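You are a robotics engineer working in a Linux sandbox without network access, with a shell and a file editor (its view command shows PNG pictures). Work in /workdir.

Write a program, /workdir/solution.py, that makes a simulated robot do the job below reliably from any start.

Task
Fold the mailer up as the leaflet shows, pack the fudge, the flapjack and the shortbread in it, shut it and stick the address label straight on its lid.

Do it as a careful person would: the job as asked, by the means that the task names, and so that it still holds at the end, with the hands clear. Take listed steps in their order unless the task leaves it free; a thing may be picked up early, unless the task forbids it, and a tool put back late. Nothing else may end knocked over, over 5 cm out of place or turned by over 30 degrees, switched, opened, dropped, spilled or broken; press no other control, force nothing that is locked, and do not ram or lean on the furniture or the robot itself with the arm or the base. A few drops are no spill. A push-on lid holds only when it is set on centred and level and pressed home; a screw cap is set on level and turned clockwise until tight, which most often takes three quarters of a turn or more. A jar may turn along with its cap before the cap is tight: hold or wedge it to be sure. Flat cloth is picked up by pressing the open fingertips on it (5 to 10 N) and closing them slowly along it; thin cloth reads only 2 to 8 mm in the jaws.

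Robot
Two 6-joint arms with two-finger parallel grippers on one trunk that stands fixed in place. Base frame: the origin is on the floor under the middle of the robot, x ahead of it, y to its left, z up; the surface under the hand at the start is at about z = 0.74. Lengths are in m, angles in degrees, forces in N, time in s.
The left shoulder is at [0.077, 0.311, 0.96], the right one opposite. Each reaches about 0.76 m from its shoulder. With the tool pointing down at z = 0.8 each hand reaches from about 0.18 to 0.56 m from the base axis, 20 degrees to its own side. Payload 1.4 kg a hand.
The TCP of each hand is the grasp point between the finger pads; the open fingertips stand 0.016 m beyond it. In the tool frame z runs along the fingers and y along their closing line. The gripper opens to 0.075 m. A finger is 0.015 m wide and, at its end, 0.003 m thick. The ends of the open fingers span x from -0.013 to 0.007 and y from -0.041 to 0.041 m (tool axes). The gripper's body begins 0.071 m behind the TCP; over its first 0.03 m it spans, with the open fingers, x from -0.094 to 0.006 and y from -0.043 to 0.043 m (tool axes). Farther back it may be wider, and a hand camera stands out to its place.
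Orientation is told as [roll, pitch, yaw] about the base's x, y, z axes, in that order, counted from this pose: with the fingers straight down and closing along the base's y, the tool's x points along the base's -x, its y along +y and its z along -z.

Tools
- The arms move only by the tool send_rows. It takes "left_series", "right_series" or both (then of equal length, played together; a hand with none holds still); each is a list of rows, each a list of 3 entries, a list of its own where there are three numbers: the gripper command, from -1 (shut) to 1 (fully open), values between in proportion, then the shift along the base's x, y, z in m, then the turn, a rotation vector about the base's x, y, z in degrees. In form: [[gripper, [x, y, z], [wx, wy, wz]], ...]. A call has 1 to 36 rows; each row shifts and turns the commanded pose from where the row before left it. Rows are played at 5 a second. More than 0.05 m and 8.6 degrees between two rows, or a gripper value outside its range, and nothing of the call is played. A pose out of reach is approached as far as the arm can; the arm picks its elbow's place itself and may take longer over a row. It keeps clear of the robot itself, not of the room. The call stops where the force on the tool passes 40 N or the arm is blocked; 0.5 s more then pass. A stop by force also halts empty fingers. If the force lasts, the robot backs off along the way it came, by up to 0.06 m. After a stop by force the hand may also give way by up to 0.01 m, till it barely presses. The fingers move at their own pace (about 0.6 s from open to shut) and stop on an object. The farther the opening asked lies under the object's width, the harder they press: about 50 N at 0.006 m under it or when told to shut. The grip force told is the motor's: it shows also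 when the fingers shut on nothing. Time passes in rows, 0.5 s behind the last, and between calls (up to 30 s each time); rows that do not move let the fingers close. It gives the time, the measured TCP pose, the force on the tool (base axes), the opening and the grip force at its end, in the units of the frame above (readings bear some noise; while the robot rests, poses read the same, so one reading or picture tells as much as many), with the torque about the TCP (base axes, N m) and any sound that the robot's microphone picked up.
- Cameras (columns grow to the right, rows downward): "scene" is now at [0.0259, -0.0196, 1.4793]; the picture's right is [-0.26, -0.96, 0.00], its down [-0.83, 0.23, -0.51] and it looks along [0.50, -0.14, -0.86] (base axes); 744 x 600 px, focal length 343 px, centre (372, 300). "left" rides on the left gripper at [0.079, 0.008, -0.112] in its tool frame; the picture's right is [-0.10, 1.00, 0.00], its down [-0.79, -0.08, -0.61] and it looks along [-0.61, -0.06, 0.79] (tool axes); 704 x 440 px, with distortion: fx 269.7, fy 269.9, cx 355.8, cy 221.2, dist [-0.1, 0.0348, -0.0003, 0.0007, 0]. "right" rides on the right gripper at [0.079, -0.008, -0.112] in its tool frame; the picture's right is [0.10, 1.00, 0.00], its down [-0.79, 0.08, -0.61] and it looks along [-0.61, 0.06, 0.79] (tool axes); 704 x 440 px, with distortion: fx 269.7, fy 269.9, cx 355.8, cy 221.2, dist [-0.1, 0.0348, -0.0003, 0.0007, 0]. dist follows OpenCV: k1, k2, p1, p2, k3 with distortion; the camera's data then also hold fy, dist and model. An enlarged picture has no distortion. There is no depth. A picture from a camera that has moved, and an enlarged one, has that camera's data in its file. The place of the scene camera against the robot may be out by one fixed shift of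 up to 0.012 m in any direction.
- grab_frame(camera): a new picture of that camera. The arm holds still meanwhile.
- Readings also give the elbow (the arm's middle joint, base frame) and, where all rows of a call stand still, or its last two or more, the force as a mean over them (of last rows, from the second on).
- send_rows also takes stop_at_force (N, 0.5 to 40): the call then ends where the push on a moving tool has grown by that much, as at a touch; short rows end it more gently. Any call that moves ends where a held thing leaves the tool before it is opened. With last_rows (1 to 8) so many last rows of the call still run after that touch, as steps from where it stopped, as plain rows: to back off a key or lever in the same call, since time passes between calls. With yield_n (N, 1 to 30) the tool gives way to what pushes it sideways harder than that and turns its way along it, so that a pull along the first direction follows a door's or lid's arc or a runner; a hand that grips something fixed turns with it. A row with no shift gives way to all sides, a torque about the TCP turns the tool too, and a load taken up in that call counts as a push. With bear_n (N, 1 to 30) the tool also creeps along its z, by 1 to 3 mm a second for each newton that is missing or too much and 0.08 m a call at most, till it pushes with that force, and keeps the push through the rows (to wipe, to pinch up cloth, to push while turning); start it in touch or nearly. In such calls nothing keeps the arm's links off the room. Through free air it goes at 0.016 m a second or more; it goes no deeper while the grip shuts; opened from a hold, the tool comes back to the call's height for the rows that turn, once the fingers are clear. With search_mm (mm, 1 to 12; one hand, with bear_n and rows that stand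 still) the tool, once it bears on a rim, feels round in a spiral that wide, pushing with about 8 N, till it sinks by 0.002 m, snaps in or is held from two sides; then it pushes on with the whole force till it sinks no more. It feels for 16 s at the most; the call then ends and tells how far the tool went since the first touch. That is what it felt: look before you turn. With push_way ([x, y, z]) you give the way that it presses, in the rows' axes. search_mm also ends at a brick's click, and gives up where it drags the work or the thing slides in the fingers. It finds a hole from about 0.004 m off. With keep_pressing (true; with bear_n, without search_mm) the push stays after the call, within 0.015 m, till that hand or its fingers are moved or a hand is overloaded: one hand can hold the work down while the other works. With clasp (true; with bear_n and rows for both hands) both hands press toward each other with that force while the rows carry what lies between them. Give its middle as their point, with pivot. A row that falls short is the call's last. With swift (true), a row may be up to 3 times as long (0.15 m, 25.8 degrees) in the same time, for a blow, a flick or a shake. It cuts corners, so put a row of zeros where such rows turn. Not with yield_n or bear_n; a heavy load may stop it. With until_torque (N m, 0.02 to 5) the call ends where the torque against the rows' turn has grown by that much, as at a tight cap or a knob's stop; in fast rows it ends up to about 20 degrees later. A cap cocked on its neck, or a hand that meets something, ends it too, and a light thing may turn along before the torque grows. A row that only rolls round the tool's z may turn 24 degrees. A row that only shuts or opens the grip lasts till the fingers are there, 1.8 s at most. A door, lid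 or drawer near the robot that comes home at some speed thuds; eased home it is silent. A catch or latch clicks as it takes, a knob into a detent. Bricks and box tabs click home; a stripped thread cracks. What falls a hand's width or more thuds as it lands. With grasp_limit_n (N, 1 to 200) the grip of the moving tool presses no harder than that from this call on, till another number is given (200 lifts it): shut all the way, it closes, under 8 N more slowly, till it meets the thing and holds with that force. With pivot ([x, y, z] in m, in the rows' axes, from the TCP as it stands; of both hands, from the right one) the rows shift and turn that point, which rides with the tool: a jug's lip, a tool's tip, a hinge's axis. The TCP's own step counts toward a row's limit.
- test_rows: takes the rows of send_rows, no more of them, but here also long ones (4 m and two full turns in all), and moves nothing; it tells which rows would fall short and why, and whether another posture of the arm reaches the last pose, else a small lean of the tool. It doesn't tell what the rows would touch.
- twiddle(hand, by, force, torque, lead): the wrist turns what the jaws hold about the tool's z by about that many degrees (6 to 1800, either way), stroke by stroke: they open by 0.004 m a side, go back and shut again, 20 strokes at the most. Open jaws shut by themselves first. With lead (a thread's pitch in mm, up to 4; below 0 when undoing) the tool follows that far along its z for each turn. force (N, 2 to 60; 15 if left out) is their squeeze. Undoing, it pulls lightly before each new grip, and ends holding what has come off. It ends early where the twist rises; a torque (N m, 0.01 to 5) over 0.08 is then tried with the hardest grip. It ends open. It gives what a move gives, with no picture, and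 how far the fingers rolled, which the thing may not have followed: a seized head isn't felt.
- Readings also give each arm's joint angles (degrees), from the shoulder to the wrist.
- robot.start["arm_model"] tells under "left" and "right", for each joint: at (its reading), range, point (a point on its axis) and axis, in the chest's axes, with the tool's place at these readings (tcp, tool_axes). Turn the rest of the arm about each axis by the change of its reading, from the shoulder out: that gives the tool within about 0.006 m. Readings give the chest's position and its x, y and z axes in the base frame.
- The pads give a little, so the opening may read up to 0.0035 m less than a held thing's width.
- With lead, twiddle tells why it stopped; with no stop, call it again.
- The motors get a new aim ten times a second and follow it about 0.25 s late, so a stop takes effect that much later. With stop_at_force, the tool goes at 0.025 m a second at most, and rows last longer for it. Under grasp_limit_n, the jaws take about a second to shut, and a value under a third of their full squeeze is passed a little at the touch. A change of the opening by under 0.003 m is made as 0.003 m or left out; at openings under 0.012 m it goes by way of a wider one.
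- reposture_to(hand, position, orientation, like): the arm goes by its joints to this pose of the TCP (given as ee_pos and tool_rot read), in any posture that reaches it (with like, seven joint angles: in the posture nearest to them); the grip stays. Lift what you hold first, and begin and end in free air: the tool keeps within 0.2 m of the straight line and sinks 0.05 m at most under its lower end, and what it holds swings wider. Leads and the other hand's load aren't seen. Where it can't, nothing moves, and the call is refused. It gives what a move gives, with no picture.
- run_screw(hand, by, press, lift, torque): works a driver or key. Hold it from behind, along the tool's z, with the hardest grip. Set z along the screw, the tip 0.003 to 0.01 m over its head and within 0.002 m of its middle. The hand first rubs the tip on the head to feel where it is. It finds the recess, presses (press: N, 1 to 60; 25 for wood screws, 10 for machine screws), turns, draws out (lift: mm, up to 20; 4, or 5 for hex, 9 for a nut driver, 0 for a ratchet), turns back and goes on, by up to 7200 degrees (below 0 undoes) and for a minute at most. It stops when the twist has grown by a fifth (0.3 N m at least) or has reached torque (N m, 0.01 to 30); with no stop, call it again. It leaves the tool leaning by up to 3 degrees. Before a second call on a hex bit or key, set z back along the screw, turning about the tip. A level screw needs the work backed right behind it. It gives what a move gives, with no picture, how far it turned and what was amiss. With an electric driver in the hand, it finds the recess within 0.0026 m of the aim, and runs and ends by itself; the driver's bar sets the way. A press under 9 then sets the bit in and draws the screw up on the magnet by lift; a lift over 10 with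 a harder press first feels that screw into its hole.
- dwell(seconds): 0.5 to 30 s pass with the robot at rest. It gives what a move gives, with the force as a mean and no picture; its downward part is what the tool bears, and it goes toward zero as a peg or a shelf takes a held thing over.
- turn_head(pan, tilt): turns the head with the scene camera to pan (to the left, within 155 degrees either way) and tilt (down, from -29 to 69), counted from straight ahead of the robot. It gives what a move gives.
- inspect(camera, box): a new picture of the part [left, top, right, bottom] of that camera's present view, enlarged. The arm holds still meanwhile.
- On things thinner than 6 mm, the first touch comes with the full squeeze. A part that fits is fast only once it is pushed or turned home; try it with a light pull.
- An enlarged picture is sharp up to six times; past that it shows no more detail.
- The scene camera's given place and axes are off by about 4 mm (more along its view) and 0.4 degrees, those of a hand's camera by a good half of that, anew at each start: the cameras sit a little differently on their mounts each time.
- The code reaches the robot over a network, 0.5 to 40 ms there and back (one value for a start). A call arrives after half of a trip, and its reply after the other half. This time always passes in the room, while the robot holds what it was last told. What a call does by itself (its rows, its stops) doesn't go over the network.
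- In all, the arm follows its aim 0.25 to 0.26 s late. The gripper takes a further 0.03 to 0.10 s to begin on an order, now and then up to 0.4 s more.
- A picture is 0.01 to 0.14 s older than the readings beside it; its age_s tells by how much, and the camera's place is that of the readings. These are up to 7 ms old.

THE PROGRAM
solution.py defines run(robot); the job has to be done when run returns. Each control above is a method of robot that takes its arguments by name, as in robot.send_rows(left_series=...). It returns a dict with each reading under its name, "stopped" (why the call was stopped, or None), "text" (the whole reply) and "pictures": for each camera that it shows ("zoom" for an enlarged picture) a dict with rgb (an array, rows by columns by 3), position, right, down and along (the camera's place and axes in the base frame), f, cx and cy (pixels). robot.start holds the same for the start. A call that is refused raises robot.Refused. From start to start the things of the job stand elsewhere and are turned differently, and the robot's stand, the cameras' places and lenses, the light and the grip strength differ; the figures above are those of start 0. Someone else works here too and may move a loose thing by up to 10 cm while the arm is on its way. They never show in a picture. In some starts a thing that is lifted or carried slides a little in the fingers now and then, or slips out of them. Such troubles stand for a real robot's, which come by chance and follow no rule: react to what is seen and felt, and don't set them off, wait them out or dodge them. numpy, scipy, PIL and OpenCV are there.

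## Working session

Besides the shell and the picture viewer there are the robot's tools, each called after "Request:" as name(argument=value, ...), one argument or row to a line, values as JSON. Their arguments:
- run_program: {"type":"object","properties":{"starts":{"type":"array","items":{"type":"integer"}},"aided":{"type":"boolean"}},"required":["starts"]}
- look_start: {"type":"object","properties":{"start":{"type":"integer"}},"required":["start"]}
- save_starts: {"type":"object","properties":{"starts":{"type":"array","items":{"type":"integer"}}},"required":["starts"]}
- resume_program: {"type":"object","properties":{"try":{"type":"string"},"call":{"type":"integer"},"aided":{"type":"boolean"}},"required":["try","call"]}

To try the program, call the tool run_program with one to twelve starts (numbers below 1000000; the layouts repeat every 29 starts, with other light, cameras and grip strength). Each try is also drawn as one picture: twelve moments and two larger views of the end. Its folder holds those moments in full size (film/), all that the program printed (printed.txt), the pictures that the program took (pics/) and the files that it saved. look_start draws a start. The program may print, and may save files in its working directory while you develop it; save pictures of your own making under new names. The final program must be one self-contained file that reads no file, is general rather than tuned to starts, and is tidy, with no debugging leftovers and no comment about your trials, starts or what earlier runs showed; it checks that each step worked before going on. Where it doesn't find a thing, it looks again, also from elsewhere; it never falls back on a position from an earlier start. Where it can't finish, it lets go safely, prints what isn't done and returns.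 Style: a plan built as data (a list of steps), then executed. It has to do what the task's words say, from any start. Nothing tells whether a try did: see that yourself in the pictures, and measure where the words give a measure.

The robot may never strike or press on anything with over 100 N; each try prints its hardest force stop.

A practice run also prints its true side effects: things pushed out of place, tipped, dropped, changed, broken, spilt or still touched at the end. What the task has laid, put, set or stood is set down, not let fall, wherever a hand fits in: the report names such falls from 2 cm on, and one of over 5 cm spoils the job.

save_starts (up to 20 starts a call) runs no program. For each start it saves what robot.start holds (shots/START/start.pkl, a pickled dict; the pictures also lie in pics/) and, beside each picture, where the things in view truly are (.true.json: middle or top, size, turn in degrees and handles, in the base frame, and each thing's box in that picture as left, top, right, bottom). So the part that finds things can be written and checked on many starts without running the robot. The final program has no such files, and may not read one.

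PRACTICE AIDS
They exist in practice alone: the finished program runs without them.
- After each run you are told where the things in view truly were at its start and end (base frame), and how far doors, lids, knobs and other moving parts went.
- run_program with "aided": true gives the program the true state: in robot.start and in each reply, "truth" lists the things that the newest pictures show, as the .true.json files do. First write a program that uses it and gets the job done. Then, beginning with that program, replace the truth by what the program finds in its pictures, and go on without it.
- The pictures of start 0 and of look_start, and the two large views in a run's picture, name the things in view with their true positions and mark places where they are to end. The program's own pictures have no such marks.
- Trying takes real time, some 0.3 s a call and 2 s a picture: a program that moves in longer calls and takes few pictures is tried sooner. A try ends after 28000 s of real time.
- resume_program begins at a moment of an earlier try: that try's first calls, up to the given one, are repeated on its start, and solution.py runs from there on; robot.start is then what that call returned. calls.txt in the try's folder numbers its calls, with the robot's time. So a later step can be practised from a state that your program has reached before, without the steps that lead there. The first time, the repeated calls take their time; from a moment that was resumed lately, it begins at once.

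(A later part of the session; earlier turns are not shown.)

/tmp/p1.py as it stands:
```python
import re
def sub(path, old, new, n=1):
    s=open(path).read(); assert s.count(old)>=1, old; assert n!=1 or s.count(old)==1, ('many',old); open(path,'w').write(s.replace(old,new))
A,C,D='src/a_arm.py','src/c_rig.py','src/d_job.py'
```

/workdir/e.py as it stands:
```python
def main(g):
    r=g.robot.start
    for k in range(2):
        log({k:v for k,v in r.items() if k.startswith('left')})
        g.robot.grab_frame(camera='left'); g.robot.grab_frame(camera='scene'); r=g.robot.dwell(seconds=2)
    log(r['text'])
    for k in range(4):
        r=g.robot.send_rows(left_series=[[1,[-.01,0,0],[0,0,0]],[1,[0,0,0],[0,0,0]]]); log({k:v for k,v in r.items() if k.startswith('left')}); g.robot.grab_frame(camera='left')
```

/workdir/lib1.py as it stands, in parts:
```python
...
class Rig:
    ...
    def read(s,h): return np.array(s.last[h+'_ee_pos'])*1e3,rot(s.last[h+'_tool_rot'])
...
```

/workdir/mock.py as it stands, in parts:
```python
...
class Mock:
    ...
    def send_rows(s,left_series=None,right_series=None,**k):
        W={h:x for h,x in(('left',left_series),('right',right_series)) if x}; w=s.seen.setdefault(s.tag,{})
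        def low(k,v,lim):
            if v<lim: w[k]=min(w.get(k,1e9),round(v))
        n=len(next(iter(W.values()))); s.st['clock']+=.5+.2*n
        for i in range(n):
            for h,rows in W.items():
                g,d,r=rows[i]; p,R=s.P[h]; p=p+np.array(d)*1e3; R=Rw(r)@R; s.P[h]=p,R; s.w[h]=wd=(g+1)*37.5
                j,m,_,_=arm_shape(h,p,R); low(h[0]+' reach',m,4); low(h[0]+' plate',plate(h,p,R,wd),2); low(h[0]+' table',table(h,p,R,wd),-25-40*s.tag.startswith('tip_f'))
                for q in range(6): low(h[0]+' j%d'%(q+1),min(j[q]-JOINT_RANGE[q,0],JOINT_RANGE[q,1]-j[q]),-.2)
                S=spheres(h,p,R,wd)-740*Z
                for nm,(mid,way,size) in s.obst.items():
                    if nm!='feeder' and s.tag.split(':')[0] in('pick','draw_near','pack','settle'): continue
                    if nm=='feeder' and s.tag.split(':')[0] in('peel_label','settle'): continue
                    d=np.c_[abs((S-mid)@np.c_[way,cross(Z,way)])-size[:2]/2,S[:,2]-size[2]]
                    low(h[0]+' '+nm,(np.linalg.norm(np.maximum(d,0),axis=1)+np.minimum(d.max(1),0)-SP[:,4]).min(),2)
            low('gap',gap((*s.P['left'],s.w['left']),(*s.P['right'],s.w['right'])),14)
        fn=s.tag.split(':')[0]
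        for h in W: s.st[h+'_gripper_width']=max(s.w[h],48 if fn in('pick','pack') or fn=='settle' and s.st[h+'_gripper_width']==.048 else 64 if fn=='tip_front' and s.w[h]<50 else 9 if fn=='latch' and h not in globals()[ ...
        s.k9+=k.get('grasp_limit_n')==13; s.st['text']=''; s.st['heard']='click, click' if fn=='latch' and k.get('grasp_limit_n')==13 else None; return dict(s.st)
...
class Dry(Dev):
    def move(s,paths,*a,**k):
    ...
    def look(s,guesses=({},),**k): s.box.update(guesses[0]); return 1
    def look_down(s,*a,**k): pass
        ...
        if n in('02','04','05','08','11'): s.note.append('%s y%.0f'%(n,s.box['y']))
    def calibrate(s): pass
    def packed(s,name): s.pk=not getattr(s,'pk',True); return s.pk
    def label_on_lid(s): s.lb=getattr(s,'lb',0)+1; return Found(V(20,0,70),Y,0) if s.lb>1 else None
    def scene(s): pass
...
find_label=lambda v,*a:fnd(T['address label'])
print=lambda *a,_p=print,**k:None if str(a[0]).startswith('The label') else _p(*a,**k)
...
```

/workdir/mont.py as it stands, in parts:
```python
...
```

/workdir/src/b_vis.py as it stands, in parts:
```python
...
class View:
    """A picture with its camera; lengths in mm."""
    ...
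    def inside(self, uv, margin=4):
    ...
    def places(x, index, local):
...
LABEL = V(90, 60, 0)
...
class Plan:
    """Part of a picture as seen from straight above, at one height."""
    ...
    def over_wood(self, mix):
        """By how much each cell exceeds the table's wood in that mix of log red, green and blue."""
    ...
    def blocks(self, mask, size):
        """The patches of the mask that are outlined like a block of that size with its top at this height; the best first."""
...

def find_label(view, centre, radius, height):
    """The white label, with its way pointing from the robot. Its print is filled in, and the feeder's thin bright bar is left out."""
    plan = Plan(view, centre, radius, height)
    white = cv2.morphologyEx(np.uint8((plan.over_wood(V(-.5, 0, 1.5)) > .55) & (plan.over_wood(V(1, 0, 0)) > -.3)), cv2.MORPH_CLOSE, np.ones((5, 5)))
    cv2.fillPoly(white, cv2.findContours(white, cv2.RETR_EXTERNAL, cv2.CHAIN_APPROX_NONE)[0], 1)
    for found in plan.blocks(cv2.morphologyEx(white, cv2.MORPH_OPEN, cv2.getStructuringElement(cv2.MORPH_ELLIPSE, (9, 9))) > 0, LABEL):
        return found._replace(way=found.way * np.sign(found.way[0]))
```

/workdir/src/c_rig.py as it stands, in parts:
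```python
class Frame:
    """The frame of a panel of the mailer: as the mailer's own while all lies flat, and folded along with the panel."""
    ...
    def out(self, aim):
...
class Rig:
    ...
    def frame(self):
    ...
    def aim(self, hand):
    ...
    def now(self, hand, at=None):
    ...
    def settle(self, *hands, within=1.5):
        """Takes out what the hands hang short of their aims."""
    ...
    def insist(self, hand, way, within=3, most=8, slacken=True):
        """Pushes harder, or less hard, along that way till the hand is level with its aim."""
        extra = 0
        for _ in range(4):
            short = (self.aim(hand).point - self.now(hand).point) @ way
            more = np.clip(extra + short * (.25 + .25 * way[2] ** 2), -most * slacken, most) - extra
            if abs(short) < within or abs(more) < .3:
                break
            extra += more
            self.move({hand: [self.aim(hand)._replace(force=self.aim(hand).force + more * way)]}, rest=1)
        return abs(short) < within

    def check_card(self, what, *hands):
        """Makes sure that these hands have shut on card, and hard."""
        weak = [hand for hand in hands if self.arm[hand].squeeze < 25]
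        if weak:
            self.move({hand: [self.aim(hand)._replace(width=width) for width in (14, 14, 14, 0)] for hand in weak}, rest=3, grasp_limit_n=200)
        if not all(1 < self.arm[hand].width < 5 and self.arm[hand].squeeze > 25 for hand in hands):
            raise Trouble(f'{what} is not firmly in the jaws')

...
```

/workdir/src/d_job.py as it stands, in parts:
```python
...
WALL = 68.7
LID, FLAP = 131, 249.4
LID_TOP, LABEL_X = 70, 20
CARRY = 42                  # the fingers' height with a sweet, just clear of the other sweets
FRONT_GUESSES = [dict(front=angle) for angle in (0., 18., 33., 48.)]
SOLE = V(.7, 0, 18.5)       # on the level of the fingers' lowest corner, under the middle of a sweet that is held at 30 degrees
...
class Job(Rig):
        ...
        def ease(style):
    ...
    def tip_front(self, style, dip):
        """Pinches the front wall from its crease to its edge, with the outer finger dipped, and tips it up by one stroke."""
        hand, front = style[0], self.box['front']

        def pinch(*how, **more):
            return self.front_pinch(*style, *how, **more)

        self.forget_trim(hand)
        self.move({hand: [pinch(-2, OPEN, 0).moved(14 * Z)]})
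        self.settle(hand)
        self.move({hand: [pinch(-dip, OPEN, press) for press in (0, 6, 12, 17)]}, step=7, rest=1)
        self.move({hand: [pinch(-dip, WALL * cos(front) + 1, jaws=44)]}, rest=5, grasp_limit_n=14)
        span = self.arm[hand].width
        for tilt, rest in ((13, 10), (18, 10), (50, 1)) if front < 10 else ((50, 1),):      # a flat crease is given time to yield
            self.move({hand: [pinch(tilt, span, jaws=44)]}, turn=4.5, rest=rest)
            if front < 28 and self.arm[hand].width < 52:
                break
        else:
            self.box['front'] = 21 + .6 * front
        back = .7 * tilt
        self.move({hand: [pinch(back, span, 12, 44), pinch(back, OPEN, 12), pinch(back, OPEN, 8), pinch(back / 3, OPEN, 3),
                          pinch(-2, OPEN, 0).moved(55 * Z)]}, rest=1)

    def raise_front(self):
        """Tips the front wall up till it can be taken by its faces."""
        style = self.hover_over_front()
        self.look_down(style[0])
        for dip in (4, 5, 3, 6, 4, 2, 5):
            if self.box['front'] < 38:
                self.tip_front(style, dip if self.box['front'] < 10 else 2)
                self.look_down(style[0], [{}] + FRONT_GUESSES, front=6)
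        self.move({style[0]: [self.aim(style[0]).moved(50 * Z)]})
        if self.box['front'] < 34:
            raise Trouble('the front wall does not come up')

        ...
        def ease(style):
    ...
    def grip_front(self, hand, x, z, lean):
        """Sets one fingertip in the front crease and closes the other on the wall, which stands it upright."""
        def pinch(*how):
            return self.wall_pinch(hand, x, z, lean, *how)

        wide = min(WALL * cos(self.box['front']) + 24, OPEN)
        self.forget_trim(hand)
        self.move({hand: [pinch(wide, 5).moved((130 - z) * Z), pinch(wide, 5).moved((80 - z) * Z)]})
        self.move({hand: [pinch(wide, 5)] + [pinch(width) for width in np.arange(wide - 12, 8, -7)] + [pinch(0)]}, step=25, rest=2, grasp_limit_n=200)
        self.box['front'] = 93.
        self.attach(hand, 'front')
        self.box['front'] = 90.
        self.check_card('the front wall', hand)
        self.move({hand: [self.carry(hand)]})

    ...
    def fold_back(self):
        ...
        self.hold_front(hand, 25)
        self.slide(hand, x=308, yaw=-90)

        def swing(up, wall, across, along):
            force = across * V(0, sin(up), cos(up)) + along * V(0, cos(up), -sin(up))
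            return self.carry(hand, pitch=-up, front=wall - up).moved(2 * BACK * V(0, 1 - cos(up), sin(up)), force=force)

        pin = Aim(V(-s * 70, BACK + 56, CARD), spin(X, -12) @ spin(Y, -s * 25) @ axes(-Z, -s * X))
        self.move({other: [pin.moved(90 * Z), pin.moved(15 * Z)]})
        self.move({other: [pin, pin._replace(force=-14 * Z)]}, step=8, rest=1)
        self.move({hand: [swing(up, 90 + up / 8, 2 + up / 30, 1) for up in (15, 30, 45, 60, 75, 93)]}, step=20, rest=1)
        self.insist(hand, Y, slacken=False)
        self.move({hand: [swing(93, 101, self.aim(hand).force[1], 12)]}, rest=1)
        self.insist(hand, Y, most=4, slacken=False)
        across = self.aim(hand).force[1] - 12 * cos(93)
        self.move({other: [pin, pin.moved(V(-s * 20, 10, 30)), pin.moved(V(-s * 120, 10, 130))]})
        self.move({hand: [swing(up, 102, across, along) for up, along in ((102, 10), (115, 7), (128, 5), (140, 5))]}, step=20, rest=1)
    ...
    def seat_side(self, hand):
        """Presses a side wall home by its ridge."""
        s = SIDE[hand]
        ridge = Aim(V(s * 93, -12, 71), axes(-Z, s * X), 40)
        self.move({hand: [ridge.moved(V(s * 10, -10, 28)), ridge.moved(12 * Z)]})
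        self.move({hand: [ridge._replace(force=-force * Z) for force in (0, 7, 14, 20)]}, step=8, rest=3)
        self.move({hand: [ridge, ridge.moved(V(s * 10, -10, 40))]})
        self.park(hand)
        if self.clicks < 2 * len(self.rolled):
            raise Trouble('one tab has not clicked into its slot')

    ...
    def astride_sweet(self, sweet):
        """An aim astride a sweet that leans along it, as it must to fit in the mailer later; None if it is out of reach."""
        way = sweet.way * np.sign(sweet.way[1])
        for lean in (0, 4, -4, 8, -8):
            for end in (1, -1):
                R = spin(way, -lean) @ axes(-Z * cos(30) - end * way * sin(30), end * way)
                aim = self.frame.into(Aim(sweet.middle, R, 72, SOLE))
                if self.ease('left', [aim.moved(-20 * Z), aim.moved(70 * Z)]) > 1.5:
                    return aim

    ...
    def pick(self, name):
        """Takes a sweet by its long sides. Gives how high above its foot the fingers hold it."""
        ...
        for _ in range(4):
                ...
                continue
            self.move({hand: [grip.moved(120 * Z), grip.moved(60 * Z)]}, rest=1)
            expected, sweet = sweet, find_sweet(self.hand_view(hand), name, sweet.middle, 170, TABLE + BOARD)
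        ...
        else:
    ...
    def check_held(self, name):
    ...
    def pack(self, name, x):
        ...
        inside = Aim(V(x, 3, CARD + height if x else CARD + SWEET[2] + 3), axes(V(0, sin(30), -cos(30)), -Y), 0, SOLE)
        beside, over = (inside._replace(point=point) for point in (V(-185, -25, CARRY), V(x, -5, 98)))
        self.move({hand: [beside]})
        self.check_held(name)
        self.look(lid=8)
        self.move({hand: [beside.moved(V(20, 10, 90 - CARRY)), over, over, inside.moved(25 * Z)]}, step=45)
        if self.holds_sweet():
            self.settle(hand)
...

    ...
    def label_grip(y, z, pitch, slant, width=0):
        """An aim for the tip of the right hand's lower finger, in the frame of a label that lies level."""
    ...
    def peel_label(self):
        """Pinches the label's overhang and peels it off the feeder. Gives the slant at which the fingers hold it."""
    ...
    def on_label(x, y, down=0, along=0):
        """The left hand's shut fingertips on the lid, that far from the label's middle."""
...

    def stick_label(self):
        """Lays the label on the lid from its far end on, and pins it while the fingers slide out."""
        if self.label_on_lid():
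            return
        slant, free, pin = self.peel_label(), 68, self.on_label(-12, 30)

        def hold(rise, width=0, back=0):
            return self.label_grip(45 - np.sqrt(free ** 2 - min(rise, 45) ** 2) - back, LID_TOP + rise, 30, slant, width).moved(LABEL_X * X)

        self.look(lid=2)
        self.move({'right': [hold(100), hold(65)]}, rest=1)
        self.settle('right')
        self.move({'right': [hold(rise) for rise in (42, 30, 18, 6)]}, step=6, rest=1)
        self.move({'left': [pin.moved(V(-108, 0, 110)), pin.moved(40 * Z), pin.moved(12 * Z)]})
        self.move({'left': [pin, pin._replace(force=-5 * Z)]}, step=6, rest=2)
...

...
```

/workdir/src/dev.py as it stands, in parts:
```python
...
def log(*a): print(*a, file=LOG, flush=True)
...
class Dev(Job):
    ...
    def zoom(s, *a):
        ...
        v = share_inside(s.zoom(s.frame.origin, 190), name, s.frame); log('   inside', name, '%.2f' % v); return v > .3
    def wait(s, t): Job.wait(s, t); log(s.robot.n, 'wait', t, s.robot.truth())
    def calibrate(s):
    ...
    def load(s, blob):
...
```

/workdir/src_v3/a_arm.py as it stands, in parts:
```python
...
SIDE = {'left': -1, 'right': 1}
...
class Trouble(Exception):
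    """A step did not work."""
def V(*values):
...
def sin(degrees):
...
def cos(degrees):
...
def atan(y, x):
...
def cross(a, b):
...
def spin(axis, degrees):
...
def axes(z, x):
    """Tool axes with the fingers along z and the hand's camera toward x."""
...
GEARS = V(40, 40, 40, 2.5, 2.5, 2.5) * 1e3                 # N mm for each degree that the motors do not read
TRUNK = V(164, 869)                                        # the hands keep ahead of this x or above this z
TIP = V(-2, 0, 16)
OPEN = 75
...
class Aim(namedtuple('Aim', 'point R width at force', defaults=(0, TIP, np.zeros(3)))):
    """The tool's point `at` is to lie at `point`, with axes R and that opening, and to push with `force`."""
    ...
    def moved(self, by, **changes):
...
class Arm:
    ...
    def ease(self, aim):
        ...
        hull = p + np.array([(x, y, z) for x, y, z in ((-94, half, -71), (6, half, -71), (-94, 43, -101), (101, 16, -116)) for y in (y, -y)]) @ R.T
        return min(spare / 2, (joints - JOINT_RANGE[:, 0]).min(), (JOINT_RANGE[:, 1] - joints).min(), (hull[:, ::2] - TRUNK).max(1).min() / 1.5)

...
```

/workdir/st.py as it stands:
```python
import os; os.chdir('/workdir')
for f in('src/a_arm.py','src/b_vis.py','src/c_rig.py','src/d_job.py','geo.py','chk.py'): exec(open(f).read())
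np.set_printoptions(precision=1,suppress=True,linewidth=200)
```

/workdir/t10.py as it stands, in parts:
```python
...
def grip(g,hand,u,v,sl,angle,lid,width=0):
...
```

```bash
cd /workdir; for s in 079_start5 079_start6 075_start0 075_start1; do echo "# $s"; awk '/saved 19/{f=1} f{print}' runs/$s/log.txt | grep -v -E 'withdraw|park|stand_aside|settle|zoom|rub_label|pin_mailer' | sed -E 's/stops so far[^M]*//; s/\[ +/[/g; s/  +/ /g; s/(fear|bear|outer|top|inner|wing)[LR]=-?[0-9]+ ?//g; s/(front|back|lid|flap)[=~]-?[0-9]+ ?//g; s/(fud|fla|sho)\([^)]*\) ?//g; s/\]\[[^]]*\] F\[[^]]*\]/]/g; s/_label//' | head -24 | cut -c1-130 | sed -n '2,24p' | grep -v -E ' l \[' ; done
```

```text
# 079_start5
 fit (439.3 -25.1|-90.3) q0.77 
 find None
 find (array([428.5, -492.5, 815. ]), 2, 0.7)
 find (array([428.6, -492.5, 815. ]), 2, 0.9)
371 626s peel:1490 r [-7.7 -1.6 1.2] w36.4/0 M(430 -33 0|-92 t0) LAB(402 -502 815|-90 t0)[0.814, 0.816] 
 find (array([428.1, -490.3, 815. ]), 4, 2.8)
373 627s peel:1498 r [-6.9 -2.1 -0.3] w36.4/0 
376 630s peel:1500 r [-1.4 -0.3 1.2] w36.4/0 
380 634s peel:1502 r [-1.9 -2. -5.6] w36.4/0 
381 636s peel:1503 r [-1.4 9.5 14.1] w0.3/54 
382 640s peel:1504 r [-0.7 -0.1 -3.7] w0.3/54 
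383 640s peel:1505 r [-0.3 1.2 -0.7] w0.3/54 
 fit (439.4 -24.9|-90.5) q0.77 
385 644s stick:1530 r [-6.2 4. -0. ] w0.3/54 
388 650s stick:1532 r [-0.3 6.5 6.8] w0.3/54 
391 656s stick:1535 r [1.9 4.9 3.8] w20.3/0 
392 658s stick:1536 r [0.3 3.2 -1.4] w20.3/0 
 fit (438.3 -25.4|-90.7) q0.78 
 find (array([456.7, -51.2, 810. ]), -3, 0.8)
# 079_start6
 fit (454.8 -19.5|-89.8) q0.78 
 find None
 find (array([352.9, -364.3, 815. ]), 16, 0.9)
 find (array([353. , -364.1, 815. ]), 15, 0.7)
370 641s peel:1490 r [1.8 1. 1.5] w35.8/0 M(465 -15 0|-89 t0) LAB(362 -362 815|-74 t0)[0.814, 0.816] 
 find (array([351.2, -365.1, 815. ]), 17, 2.2)
372 642s peel:1498 r [-0.8 -0.6 1.9] w35.8/0 LAB(362 -362 815|-74 t0)[0.814, 0.816] 
374 644s peel:1500 r [-3.9 -1.8 1.1] w35.8/0 LAB(362 -362 815|-74 t0)[0.814, 0.816] 
376 647s peel:1502 r [1.2 1.6 -2.1] w35.8/0 LAB(363 -362 821|-74 t0)[0.815, 0.827] 
377 649s peel:1503 r [1.3 8. 6. ] w0.4/55 LAB(365 -361 826|-73 t1)[0.815, 0.837] 
378 652s peel:1504 r [1.3 1.5 -1.4] w0.4/55 LAB(364 -361 865|-74 t50)[0.831, 0.899] 
379 653s peel:1505 r [0.9 2.4 -0.3] w0.4/55 LAB(366 -361 897|-74 t47)[0.864, 0.931] 
 fit (454.8 -19.4|-89.8) q0.78 
381 656s stick:1530 r [-3.2 4.3 -1.5] w0.4/55 M(465 -15 0|-89 t0) LAB(479 -33 859|-90 t34)[0.833, 0.884] 
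384 661s stick:1532 r [-0.2 0.9 5.1] w0.4/56 M(465 -15 0|-89 t0) LAB(464 -36 821|-91 t8)[0.811, 0.832] 
387 667s stick:1535 r [1.5 -0.2 0.1] w20.3/0 M(464 -15 0|-90 t0) LAB(463 -37 818|-91 t1)[0.81, 0.826] 
388 670s stick:1536 r [0.4 -0.3 0.2] w20.3/0 M(464 -15 0|-90 t0) LAB(461 -37 811|-91 t1)[0.809, 0.813] 
 fit (453.5 -19.7|-90.1) q0.78 
 find (array([453.4, -38.4, 810. ]), -2, 0.8)
# 075_start0
 find (array([490.6, -474.1, 815. ]), 26, 1.7)
 find (array([490.8, -474. , 815. ]), 26, 1.7)
343 595s peel:1448 r [-0.9 -0.9 3. ] w36.0/0 M(449 -28 0|-91 t0) LAB(478 -478 815|-63 t0)[0.814, 0.816] 
 find (array([490.2, -472.2, 815. ]), 28, 2.5)
345 596s peel:1456 r [0.2 -1.2 3.8] w36.0/0 LAB(478 -478 815|-63 t0)[0.814, 0.816] 
348 599s peel:1458 r [-1.1 -1.1 -0.9] w36.0/0 LAB(478 -478 815|-63 t0)[0.814, 0.816] 
350 601s peel:1460 r [-0. -0.7 -7.5] w36.0/0 LAB(478 -478 818|-63 t0)[0.815, 0.822] 
351 603s peel:1461 r [-1.1 2.8 4.4] w0.3/50 LAB(477 -480 826|-64 t0)[0.815, 0.836] 
352 606s peel:1462 r [-0.2 0.9 -6.2] w0.3/50 LAB(481 -480 862|-64 t50)[0.828, 0.895] 
353 607s peel:1463 r [0.9 0.7 -4.7] w0.3/50 LAB(483 -480 894|-64 t47)[0.862, 0.927] 
354 611s stick:1476 r [-5.8 4.2 2.1] w0.3/50 LAB(461 -49 867|-91 t33)[0.842, 0.892] 
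358 617s stick:1478 r [0.2 0.7 0.9] w0.3/50 LAB(446 -55 821|-92 t8)[0.811, 0.832] 
361 623s stick:1481 r [1.8 -0.9 -2.8] w20.2/0 LAB(444 -55 819|-92 t14)[0.81, 0.827] 
362 626s stick:1482 r [0.4 0.7 -2.5] w20.2/0 LAB(443 -56 811|-92 t2)[0.81, 0.812] 
363 627s stick:1483 r [-2.5 1.1 1. ] w20.2/0 LAB(443 -56 811|-92 t2)[0.81, 0.812] 
# 075_start1
 find (array([451.7, -283.3, 815. ]), -21, 1.0)
 find (array([451.9, -283.5, 815. ]), -19, 1.1)
346 603s peel:1448 r [-3.3 0.4 2. ] w36.3/0 M(452 -34 0|-88 t0) LAB(451 -290 815|-111 t0)[0.814, 0.816] 
 find (array([450.8, -280.5, 815. ]), -17, 2.6)
348 604s peel:1456 r [-3.4 1. 1.1] w36.3/0 
352 608s peel:1458 r [1.2 0.3 2.8] w36.3/0 
354 610s peel:1460 r [0.2 -1.6 -1.6] w36.3/0 
355 612s peel:1461 r [2.2 7.5 10.1] w0.3/54 
356 616s peel:1462 r [-0.1 -2.5 -0.3] w0.3/53 
357 616s peel:1463 r [-0.2 -3.1 1.5] w0.3/53 
358 619s stick:1476 r [0.5 3.6 3.2] w0.3/53 
362 625s stick:1478 r [-1.2 2.6 3.3] w0.3/54 
365 631s stick:1481 r [0.1 -0.8 -2.5] w20.3/0 
366 634s stick:1482 r [-1.3 0.4 -2.8] w20.3/0 
367 635s stick:1483 r [-1.8 0.3 -1. ] w20.3/0 
```

```bash
cd /workdir; cat > /tmp/ed.py <<'EOF'
exec(open('/tmp/p1.py').read())
B='src/b_vis.py'
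sub(A, "return min(spare / 2, (joints", "return min((spare - STRETCH) / 2, (joints")
sub(A, "TRUNK = V(", "STRETCH = 14                                               # this near its full reach the arm is not where it reads\nTRUNK = V(")
sub(C, '''            extra += more
            self.move({hand: [self.aim(hand)._replace(force=self.aim(hand).force + more * way)]}, rest=1)
        return abs(short) < within
''', '''            extra, aims = extra + more, {each: [self.aim(each)] for each in SIDE}
            try:
                self.move({hand: [self.aim(hand)._replace(force=self.aim(hand).force + more * way)]}, rest=1)
            except Trouble:
                return self.move(aims, rest=1)
''')
sub(C, '''        weak = [hand for hand in hands if self.arm[hand].squeeze < 25]
        if weak:
            self.move({hand: [self.aim(hand)._replace(width=width) for width in (14, 14, 14, 0)] for hand in weak}, rest=3, grasp_limit_n=200)
''', '''        for wide in (14, 20, 14):
            weak = [hand for hand in hands if self.arm[hand].squeeze < 25]
            if weak:
                self.move({hand: [self.aim(hand)._replace(width=width) for width in (wide, wide, wide, 0)] for hand in weak}, rest=3, grasp_limit_n=200)
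''')
sub(D, "        wide = min(WALL * cos(self.box['front']) + 24, OPEN)\n", "        wide = 30 if self.rolled else OPEN\n")
sub(D, '''        self.look_down(style[0])
        for dip in (4, 5, 3, 6, 4, 2, 5):
            if self.box['front'] < 38:
                self.tip_front(style, dip if self.box['front'] < 10 else 2)
                self.look_down(style[0], [{}] + FRONT_GUESSES, front=6)
''', '''        for dip in (3, 4, 3, 5, 2, 4, 3, 3):
            self.look_down(style[0], [{}] + FRONT_GUESSES, front=6)
            if self.box['front'] > 38:
                break
            self.tip_front(style, dip if self.box['front'] < 10 else 2)
''')
sub(D, "((13, 10), (18, 10), (50, 1)) if front < 10", "((12, 10), (17, 10), (23, 8), (30, 5), (50, 1)) if front < 10")
sub(D, '''        beside, over = (inside._replace(point=point) for point in (V(-185, -25, CARRY), V(x, -5, 98)))
        self.move({hand: [beside]})
        self.check_held(name)
        self.look(lid=8)
        self.move({hand: [beside.moved(V(20, 10, 90 - CARRY)), over, over, inside.moved(25 * Z)]}, step=45)
''', '''        beside = max((inside._replace(point=V(-225, y, CARRY)) for y in range(-20, 70, 10)), key=lambda aim: min(self.ease(hand, [aim]), 8))
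        self.move({hand: [beside]})
        self.check_held(name)
        self.look(lid=8)
        low, high, over = (inside._replace(point=point) for point in (V(-195, 0, CARRY + 12), V(-160, -8, 94), V(x, -5, 98)))
        self.move({hand: [low, high, over, over, inside.moved(25 * Z)]}, step=45)
''')
sub('mock.py', "low(h[0]+' reach',m,4)", "low(h[0]+' reach',m,13)")
EOF
python3 /tmp/ed.py; grep -n "insist(" src/*.py | grep -v "def " | grep -E "if |= " ; echo TRIES=3 > e.py; ./mk; ./mall 300 | sed -E 's/; grip.*y-?[0-9]+//'
```

```text
0 490s ('left', 40, 25) 15
1 483s ('right', 70, 15) 13
     pick:1271 l reach=12
2 488s ('right', -40, 15) 5
3 491s ('left', -70, 25) 5
4 511s ('left', 40, 15) 14; HOOK; HOOK
     pick:1271 l reach=5
5 487s ('right', -40, 15) 15
     fold_back:1061 l reach=8 | set_back:1098 l sweets=-5
6 488s ('left', -40, 15) 14
     set_back:1098 l sweets=-1
7 497s ('left', 70, 25) -1; DRAG; ('right', 40, 15) 8
     fold_back:1061 l reach=6 | set_back:1098 l sweets=-11 l board=0
8 492s ('left', -70, 15) -13; DRAG; ('right', 70, 15) 6
9 483s ('right', 40, 15) 9
10 491s ('right', -70, 15) -5; DRAG; ('right', 70, 15) 7
11 491s ('right', 70, 25) -15; DRAG; ('right', 70, 15) 6
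     set_back:1098 l sweets=1
12 488s ('left', 40, 15) 20
     pick:1271 l reach=9
13 489s ('left', 70, 15) 16
     pick:1271 l reach=7
14 487s ('right', -40, 15) 16
     set_back:1098 l sweets=-3
15 512s ('right', 70, 25) -6; DRAG; ('right', 40, 25) 2; DRAG; ('left', 40, 25) 4
     set_back:1098 l sweets=-2
16 508s ('right', -70, 15) 4
     slide:1039 r feeder=-6 | release_front:1014 r feeder=-6 | seat_side:1227 r reach=9 | seat_side:1228 r reach=11 | seat_side:1229 r reach=12
17 496s ('right', -70, 25) 1; DRAG; ('right', 40, 15) 7
18 496s ('left', -40, 15) -5; DRAG; ('left', 40, 25) 7
19 489s ('left', 70, 25) 7
     set_back:1098 l sweets=2 | pick:1271 l reach=13
```

```bash
cd /workdir; cat > /tmp/ed.py <<'EOF'
exec(open('/tmp/p1.py').read())
sub(D, "[grip.moved(120 * Z), grip.moved(60 * Z)]", "[grip.moved(90 * Z), grip.moved(60 * Z)]")
sub(D, "self.ease('left', [aim.moved(-20 * Z), aim.moved(70 * Z)])", "self.ease('left', [aim.moved(-20 * Z), aim.moved(75 * Z)])")
sub(D, "[pin.moved(90 * Z), pin.moved(15 * Z)]", "[pin.moved(V(-s * 25, -10, 80)), pin.moved(15 * Z)]")
sub(D, "ridge = Aim(V(s * 93, -12, 71), axes(-Z, s * X), 40)", "ridge = Aim(V(s * 93, -12, 71), spin(Y, s * 10) @ axes(-Z, s * X), 40)")
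sub(D, '''        slant, free, pin = self.peel_label(), 68, self.on_label(-12, 30)

        def hold(rise, width=0, back=0):
            return self.label_grip(45 - np.sqrt(free ** 2 - min(rise, 45) ** 2) - back, LID_TOP + rise, 30, slant, width).moved(LABEL_X * X)

        self.look(lid=2)
        self.move({'right': [hold(100), hold(65)]}, rest=1)
        self.settle('right')
        self.move({'right': [hold(rise) for rise in (42, 30, 18, 6)]}, step=6, rest=1)
''', '''        slant, pin = self.peel_label(), self.on_label(-12, 30)
        aside, free, turned = 0, 68, 0

        def hold(rise, width=0, back=0):
            aim = self.label_grip(45 - np.sqrt(free ** 2 - min(rise, free * sin(DROOP)) ** 2) - back, LID_TOP + rise, 30, slant, width)
            return aim._replace(point=spin(Z, -turned) @ aim.point + (LABEL_X - aside) * X, R=spin(Z, -turned) @ aim.R)

        self.look(lid=2)
        self.move({'right': [hold(100), hold(60)]}, rest=1)
        aside, free, turned = self.label_in_jaws()
        self.move({'right': [hold(54)]})
        self.settle('right')
        self.move({'right': [hold(rise) for rise in (free * sin(DROOP), 28, 18, 6)]}, step=6, rest=1)
''')
sub(D, '''    def stick_label(self):
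''', '''    def label_in_jaws(self):
        """How far the held label lies aside of the fingertip, how far it reaches beyond it, and by how much it is turned."""
        tip, droop = self.arm['right'].now().point, spin(self.frame.R[:, 0], -DROOP)
        view = self.zoom(tip, 130)
        view.eye, view.R = tip + (view.eye - tip) @ droop, view.R @ droop
        label = find_label(view, tip, 110, tip[2])
        if not label:
            if self.arm['right'].width < .15:
                raise Trouble('the label is not in the jaws')
            return 0, 68, 0
        way, middle = label.way @ self.frame.R, label.middle - tip
        return middle @ cross(label.way, Z), middle @ label.way + LABEL[0] / 2, atan(-way[0], way[1])

    def stick_label(self):
''')
sub(D, "LID_TOP, LABEL_X = 70, 20\n", "LID_TOP, LABEL_X = 70, 20\nDROOP = 33                  # the label's slope as it is brought over the lid\n")
sub('mock.py', '''    def calibrate(s): pass
''', '''    def calibrate(s): pass
    def label_in_jaws(s): return 0,68,0
''')
sub('src/dev.py', '''    def wait(s, t)''', '''    def label_in_jaws(s):
        r = Job.label_in_jaws(s); log('   in jaws', V(*r)); return r
    def wait(s, t)''')
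EOF
python3 /tmp/ed.py; ./mk; python3 mock.py 5 13 16 | cut -c1-250;  ./mk 079_start5 19
```

```text
5 487s ('right', -40, 15) 15; grip('right', 70, 10, 25); 02 y-140; 04 y-140; 05 y-140; 08 y0; 11 y-60
     set_back:1099 l sweets=-5
13 489s ('left', 70, 15) 16; grip('right', 70, 10, 25); 02 y-64; 04 y-64; 05 y-64; 08 y16; 11 y-4
16 508s ('right', -70, 15) 4; grip('left', 70, 10, 25); 02 y84; 04 y88; 05 y84; 08 y160; 11 y40
     slide:1040 r feeder=-6 | release_front:1015 r feeder=-6
resume 079_start5 365
```

Request:
resume_program(
  try="079_start5",
  call=365,
  aided=true,
)

```text
start 5: the program ran to its end; ended at 699 s after 54 calls; force stops 1, the hardest at 40 N; side effects: none; picture: runs/081_start5/film.png
truly, at the start (base frame, m): mailer middle [0.383, -0.176, 0.741], turned -106.0 degrees; fudge middle [0.341, 0.196, 0.756], turned -85.0 degrees; mailer inside top [0.387, -0.177, 0.743], turned -106.0 degrees; flapjack middle [0.428, 0.209, 0.756], turned -82.0 degrees; shortbread middle [0.514, 0.221, 0.756], turned -79.0 degrees; address label middle [0.402, -0.502, 0.815], turned -90.0 degrees; mailer right outer wall middle [0.347, -0.304, 0.741], turned to 0.0 degrees (shut 90.0, open 0.0); mailer back wall middle [0.476, -0.203, 0.741], turned to -0.0 degrees (shut 90.0, open 0.0); mailer front wall middle [0.291, -0.15, 0.741], turned to 0.0 degrees (shut 90.0, open 0.0); mailer right back ear middle [0.441, -0.32, 0.741], turned to 0.0 degrees (shut 90.0, open 0.0); mailer right wall top middle [0.336, -0.34, 0.741], turned to 0.0 degrees (shut 90.0, open 0.0); mailer right front ear middle [0.258, -0.268, 0.741], turned to -0.0 degrees (shut 90.0, open 0.0); orange t-shirt middle [0.32, 0.411, 0.751], its own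 corners (two of the hem, then the upper outer ends) [[0.44, 0.435, 0.753], [0.438, 0.37, 0.749], [0.352, 0.341, 0.749], [0.353, 0.484, 0.751]], the middle of its top edge [0.446, 0.414, 0.748], 27% lying open; mailer right inner wall middle [0.326, -0.376, 0.741], turned to 0.0 degrees (shut 90.0, open 0.0); mailer left outer wall middle [0.42, -0.048, 0.741], turned to 0.0 degrees (shut 90.0, open 0.0); mailer lid middle [0.566, -0.228, 0.741], turned to -0.0 degrees (shut 90.0, open 0.0)
truly, at the end (base frame, m): mailer middle [0.429, -0.033, 0.741], turned -92.0 degrees; fudge middle [0.429, -0.086, 0.751], turned -3.0 degrees; mailer inside top [0.433, -0.033, 0.743], turned -92.0 degrees; flapjack middle [0.433, 0.022, 0.751], turned -2.0 degrees; shortbread middle [0.429, -0.035, 0.751], turned -2.0 degrees; address label middle [0.428, -0.058, 0.81], turned -94.0 degrees; orange t-shirt middle [0.32, 0.411, 0.751], its own corners (two of the hem, then the upper outer ends) [[0.44, 0.435, 0.753], [0.438, 0.37, 0.749], [0.352, 0.341, 0.749], [0.353, 0.484, 0.751]], the middle of its top edge [0.446, 0.414, 0.748], 27% lying open; label feeder middle [0.44, -0.503, 0.777], turned -90.0 degrees; home bakes board middle [0.428, 0.209, 0.744], turned -82.0 degrees; mailer right wall top middle [0.426, -0.128, 0.811], turned to 88.6 degrees (shut 90.0, open 0.0); mailer right front ear middle [0.392, -0.127, 0.775], turned to 89.5 degrees (shut 90.0, open 0.0); mailer right outer wall middle [0.426, -0.131, 0.776], turned to 89.6 degrees (shut 90.0, open 0.0); mailer right inner wall middle [0.426, -0.125, 0.777], turned to 91.3 degrees (shut 90.0, open 0.0); mailer right lid wing middle [0.427, -0.121, 0.782], turned to 88.6 degrees (shut 90.0, open 0.0); mailer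 left wall top middle [0.432, 0.062, 0.811], turned to 88.8 degrees (shut 90.0, open 0.0); mailer left front ear middle [0.398, 0.063, 0.775], turned to 89.5 degrees (shut 90.0, open 0.0)
truly, parts that move: mailer right outer wall turns from 90 (shut) to 0 (open) degrees: 0 at the start, -2.1 to 90.3 on the way, 89.6 at the end; mailer back wall turns from 90 (shut) to 0 (open) degrees: -0 at the start, -0.9 to 151.7 on the way, 91.1 at the end; mailer front wall turns from 90 (shut) to 0 (open) degrees: 0 at the start, -37.4 to 98.2 on the way, 89.3 at the end; mailer right back ear turns from 90 (shut) to 0 (open) degrees: 0 at the start, -22.8 to 144.2 on the way, 89.6 at the end; mailer right wall top turns from 90 (shut) to 0 (open) degrees: 0 at the start, -0.1 to 99.4 on the way, 88.6 at the end; mailer right front ear turns from 90 (shut) to 0 (open) degrees: -0 at the start, -0 to 149.5 on the way, 89.5 at the end; mailer right inner wall turns from 90 (shut) to 0 (open) degrees: 0 at the start, -0.2 to 111 on the way, 91.3 at the end; mailer left outer wall turns from 90 (shut) to 0 (open) degrees: 0 at the start, -1.9 to 90.3 on the way, 89.6 at the end
The label lies 1.9 degrees off straight.
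```

```bash
cd /workdir; grep -E 'find_label|in jaws|stick_label|fit' runs/081_start5/log.txt | sed -E 's/stops so far[^M]*//; s/(fear|bear|outer|top|inner|wing)[LR]=-?[0-9]+ ?//g; s/(fud|fla|sho)\([^)]*\) ?//g' | cut -c1-150 | head -22; ls runs/081_start5/pics/*zoom.png; python3 mont.py 3 420 $(ls runs/081_start5/pics/*zoom.png | sed -n '4,5p;9p')
```

```text
   fit (439.3 -25.1|-90.3) front=89 back=89 lid=94 flap=88 q0.77 
    find_label  None
    find_label  (array([ 428.5, -492.5,  815. ]), 2, 0.7)
    find_label  (array([ 428.6, -492.5,  815. ]), 2, 0.9)
    find_label  (array([ 428.9, -491.2,  815. ]), 4, 2.8)
   fit (439.4 -24.9|-90.4) front=89 back=89 lid=97 flap=88 q0.77 
385 644s stick_label:1551 r [-5.   7.9  1.7][ 1.3 -1.1 -1. ] F[0 0 0] w0.3/54 M(430 -33 0|-92 t0) LAB(442 -52 855|-95 t36)[0.829, 0.882] lid=91 flap=8
    find_label  None
   in jaws [ 0. 68.  0.]
387 645s stick_label:1553 r [-5.3  8.4  0. ][ 1.3 -1.1 -1. ] F[-1  0  1] w0.3/54 M(430 -33 0|-92 t0) LAB(442 -51 847|-95 t37)[0.82, 0.874] lid=91 flap
391 651s stick_label:1555 r [1.3 0.9 3.4][0.2 0.2 0. ] F[0 1 2] w0.3/55 M(430 -33 0|-92 t0) LAB(431 -58 820|-94 t3)[0.811, 0.829] lid=91 flap=88 front
392 654s stick_label:1556 l [-3.6 -0.8  2.8][ 0.3 -0.3 -0.2] F[-1  0  2] w0.0/42 M(430 -33 0|-92 t0) LAB(431 -58 820|-94 t3)[0.811, 0.829] lid=91 flap
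393 656s stick_label:1557 l [-1.7  2.5  3.7][ 1.  -0.2  0.1] F[-1 -3  6] w0.0/42 M(430 -33 0|-92 t0) LAB(431 -58 820|-94 t5)[0.81, 0.829] lid=91 back=
394 657s stick_label:1558 r [ 1.4 -1.3  0.6][ 0.2  0.2 -0.2] F[ 0  0 -3] w20.3/0 M(430 -33 0|-92 t0) LAB(430 -58 818|-94 t10)[0.81, 0.826] lid=91 back
395 660s stick_label:1559 r [ 0.2 -0.3 -2.3][-0.4 -0.2  0.5] F[ 0  0 -1] w20.3/0 M(430 -33 0|-92 t0) LAB(429 -58 811|-94 t2)[0.81, 0.812] lid=91 back=
396 661s stick_label:1560 r [-1.3  3.4  2. ][ 0.3  0.5 -0.2] F[-4  3 -4] w20.3/0 l [-1.5  2.5  3.6][ 1.  -0.2 -0. ] F[-2 -2  7] w0.0/41 M(430 -33 0|-9
397 662s stick_label:1561 l [-0.2 -0.3 -4.7][-0.5  0.1 -0.1] F[-1 -2 -3] w0.0/42 M(430 -33 0|-92 t0) LAB(429 -58 810|-94 t2)[0.808, 0.812] lid=91 back
   fit (439.3 -24.9|-90.5) front=89 back=89 lid=97 flap=88 q0.77 
    find_label  (array([442.8, -47.8, 810. ]), -2, 0.8)
   fit (439.4 -24.9|-90.5) front=89 back=89 lid=97 flap=88 q0.78 
    find_label  (array([442.7, -48. , 810. ]), -2, 0.7)
   fit (438.3 -24.7|-90.1) front=89 back=89 lid=97 flap=88 q0.78 
runs/081_start5/pics/413_zoom.png
runs/081_start5/pics/414_zoom.png
runs/081_start5/pics/415_zoom.png
runs/081_start5/pics/418_zoom.png
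runs/081_start5/pics/432_zoom.png
runs/081_start5/pics/434_zoom.png
runs/081_start5/pics/448_zoom.png
runs/081_start5/pics/449_zoom.png
runs/081_start5/pics/450_zoom.png
runs/081_start5/pics/451_zoom.png
runs/081_start5/pics/468_zoom.png
runs/081_start5/pics/469_zoom.png
```

View /workdir/pics/m.png

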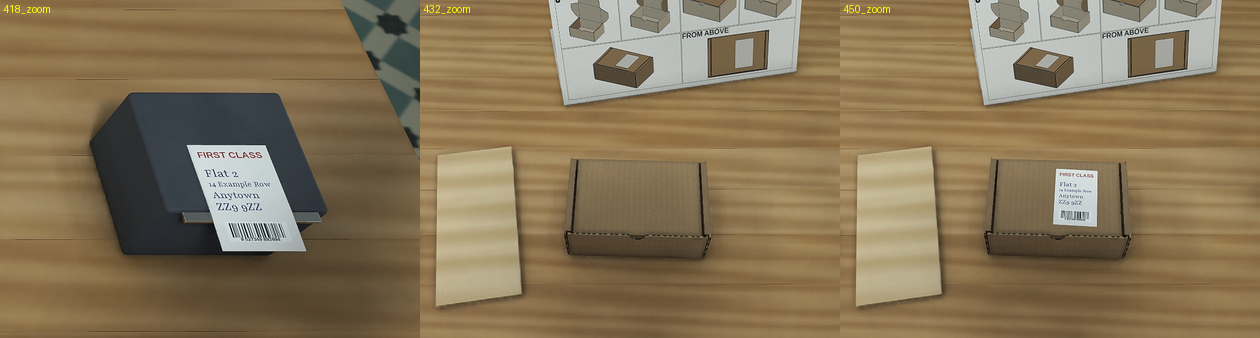

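View /workdir/runs/081_start5/pics/434_zoom.png

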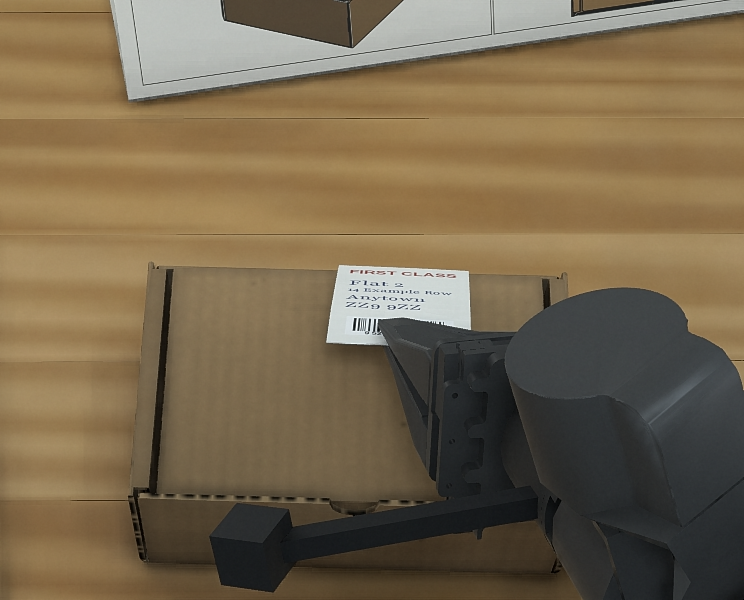

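```bash
cd /workdir; cat > /tmp/ed.py <<'EOF'
exec(open('/tmp/p1.py').read())
B='src/b_vis.py'
s=open(B).read(); i=s.index('def find_label(')
s=s[:i]+'''def label_cells(plan):
    """The white label with its print filled in; the feeder's thin bright bar is left out."""
    white = cv2.morphologyEx(np.uint8((plan.over_wood(V(-.5, 0, 1.5)) > .55) & (plan.over_wood(V(1, 0, 0)) > -.3)), cv2.MORPH_CLOSE, np.ones((5, 5)))
    cv2.fillPoly(white, cv2.findContours(white, cv2.RETR_EXTERNAL, cv2.CHAIN_APPROX_NONE)[0], 1)
    return cv2.morphologyEx(white, cv2.MORPH_OPEN, cv2.getStructuringElement(cv2.MORPH_ELLIPSE, (9, 9))) > 0


def find_label(view, centre, radius, height):
    """The label, with its way pointing from the robot."""
    plan = Plan(view, centre, radius, height)
    for found in plan.blocks(label_cells(plan), LABEL):
        return found._replace(way=found.way * np.sign(found.way[0]))


def hanging_label(view, tip, R, droop):
    """For a label that hangs from a fingertip at that slope: how far aside its middle line runs, and by how much it is turned, in the axes R."""
    view, slope = copy.copy(view), spin(R[:, 0], -droop)
    view.eye, view.R = tip + (view.eye - tip) @ slope, view.R @ slope
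    plan = Plan(view, tip, 110, tip[2], 1.2)
    x, y, _ = ((plan.places[label_cells(plan)] - tip) @ R).T
    near = (abs(x) < 60) & (y < 100)
    end = y[near].max() if near.any() else 0
    band = near & (end - 52 < y) & (y < end - 14)
    if .85 < band.sum() * plan.step ** 2 / 38 / LABEL[1] < 1.15:
        lean, aside = np.polyfit(y[band] - end + 68, x[band], 1)
        return aside, -atan(lean, 1)
'''
open(B,'w').write(s)
s=open(D).read(); i=s.index('    def label_in_jaws('); j=s.index('    def stick_label(')
s=s[:i]+'''    def label_in_jaws(self):
        """How far the held label lies aside of the fingertip, and by how much it is turned."""
        tip = self.arm['right'].now().point
        line = hanging_label(self.zoom(tip, 130), tip, self.frame.R, DROOP)
        if not line and self.arm['right'].width < .15:
            raise Trouble('the label is not in the jaws')
        return line or (0, 0)

'''+s[j:]
open(D,'w').write(s)
sub(D, "aside, free, turned = 0, 68, 0", "free, aside, turned = 68, 0, 0")
sub(D, "aside, free, turned = self.label_in_jaws()", "aside, turned = self.label_in_jaws()")
sub('mock.py','return 0,68,0','return 0,0')
EOF
python3 /tmp/ed.py; cat > t24.py <<'EOF'
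exec(open('/workdir/st.py').read())
import json,pickle
from PIL import Image
def pic(f):
    d=json.load(open(f+'.json')); d['rgb']=np.array(Image.open(f+'.png').convert('RGB')); return d
n,d=pickle.load(open('runs/079_start5/state_19.pkl','rb'))
v=View(pic('runs/081_start5/pics/434_zoom')); v.move(d['scene_shift']); F=Frame(dict(d['box'],x=439.4,y=-24.9,yaw=-90.4))
for dz in(-5,0,5):
  for dr in(30,33,36):
    tip=F.out(Aim(V(20-5,45-57+7.9,131.7+dz),np.eye(3))).point
    print(dz,dr,hanging_label(v,tip,F.R,dr))
EOF
python3 t24.py
```

```text
-5 30 (np.float64(-0.17560044327448426), np.float64(-4.774059121928116))
-5 33 (np.float64(0.39471323749063786), np.float64(-4.532408785459347))
-5 36 (np.float64(1.18791604688323), np.float64(-4.082279946376547))
0 30 (np.float64(-0.591488608585834), np.float64(-4.595867335622283))
0 33 (np.float64(-0.027833645052994585), np.float64(-4.3768669459542515))
0 36 (np.float64(0.15177377444502874), np.float64(-4.757803419760999))
5 30 (np.float64(-0.6600193249105478), np.float64(-4.088698940629844))
5 33 (np.float64(-0.3238375531032162), np.float64(-3.8707358861173318))
5 36 (np.float64(-0.39804294712190824), np.float64(-4.706775322673991))
```

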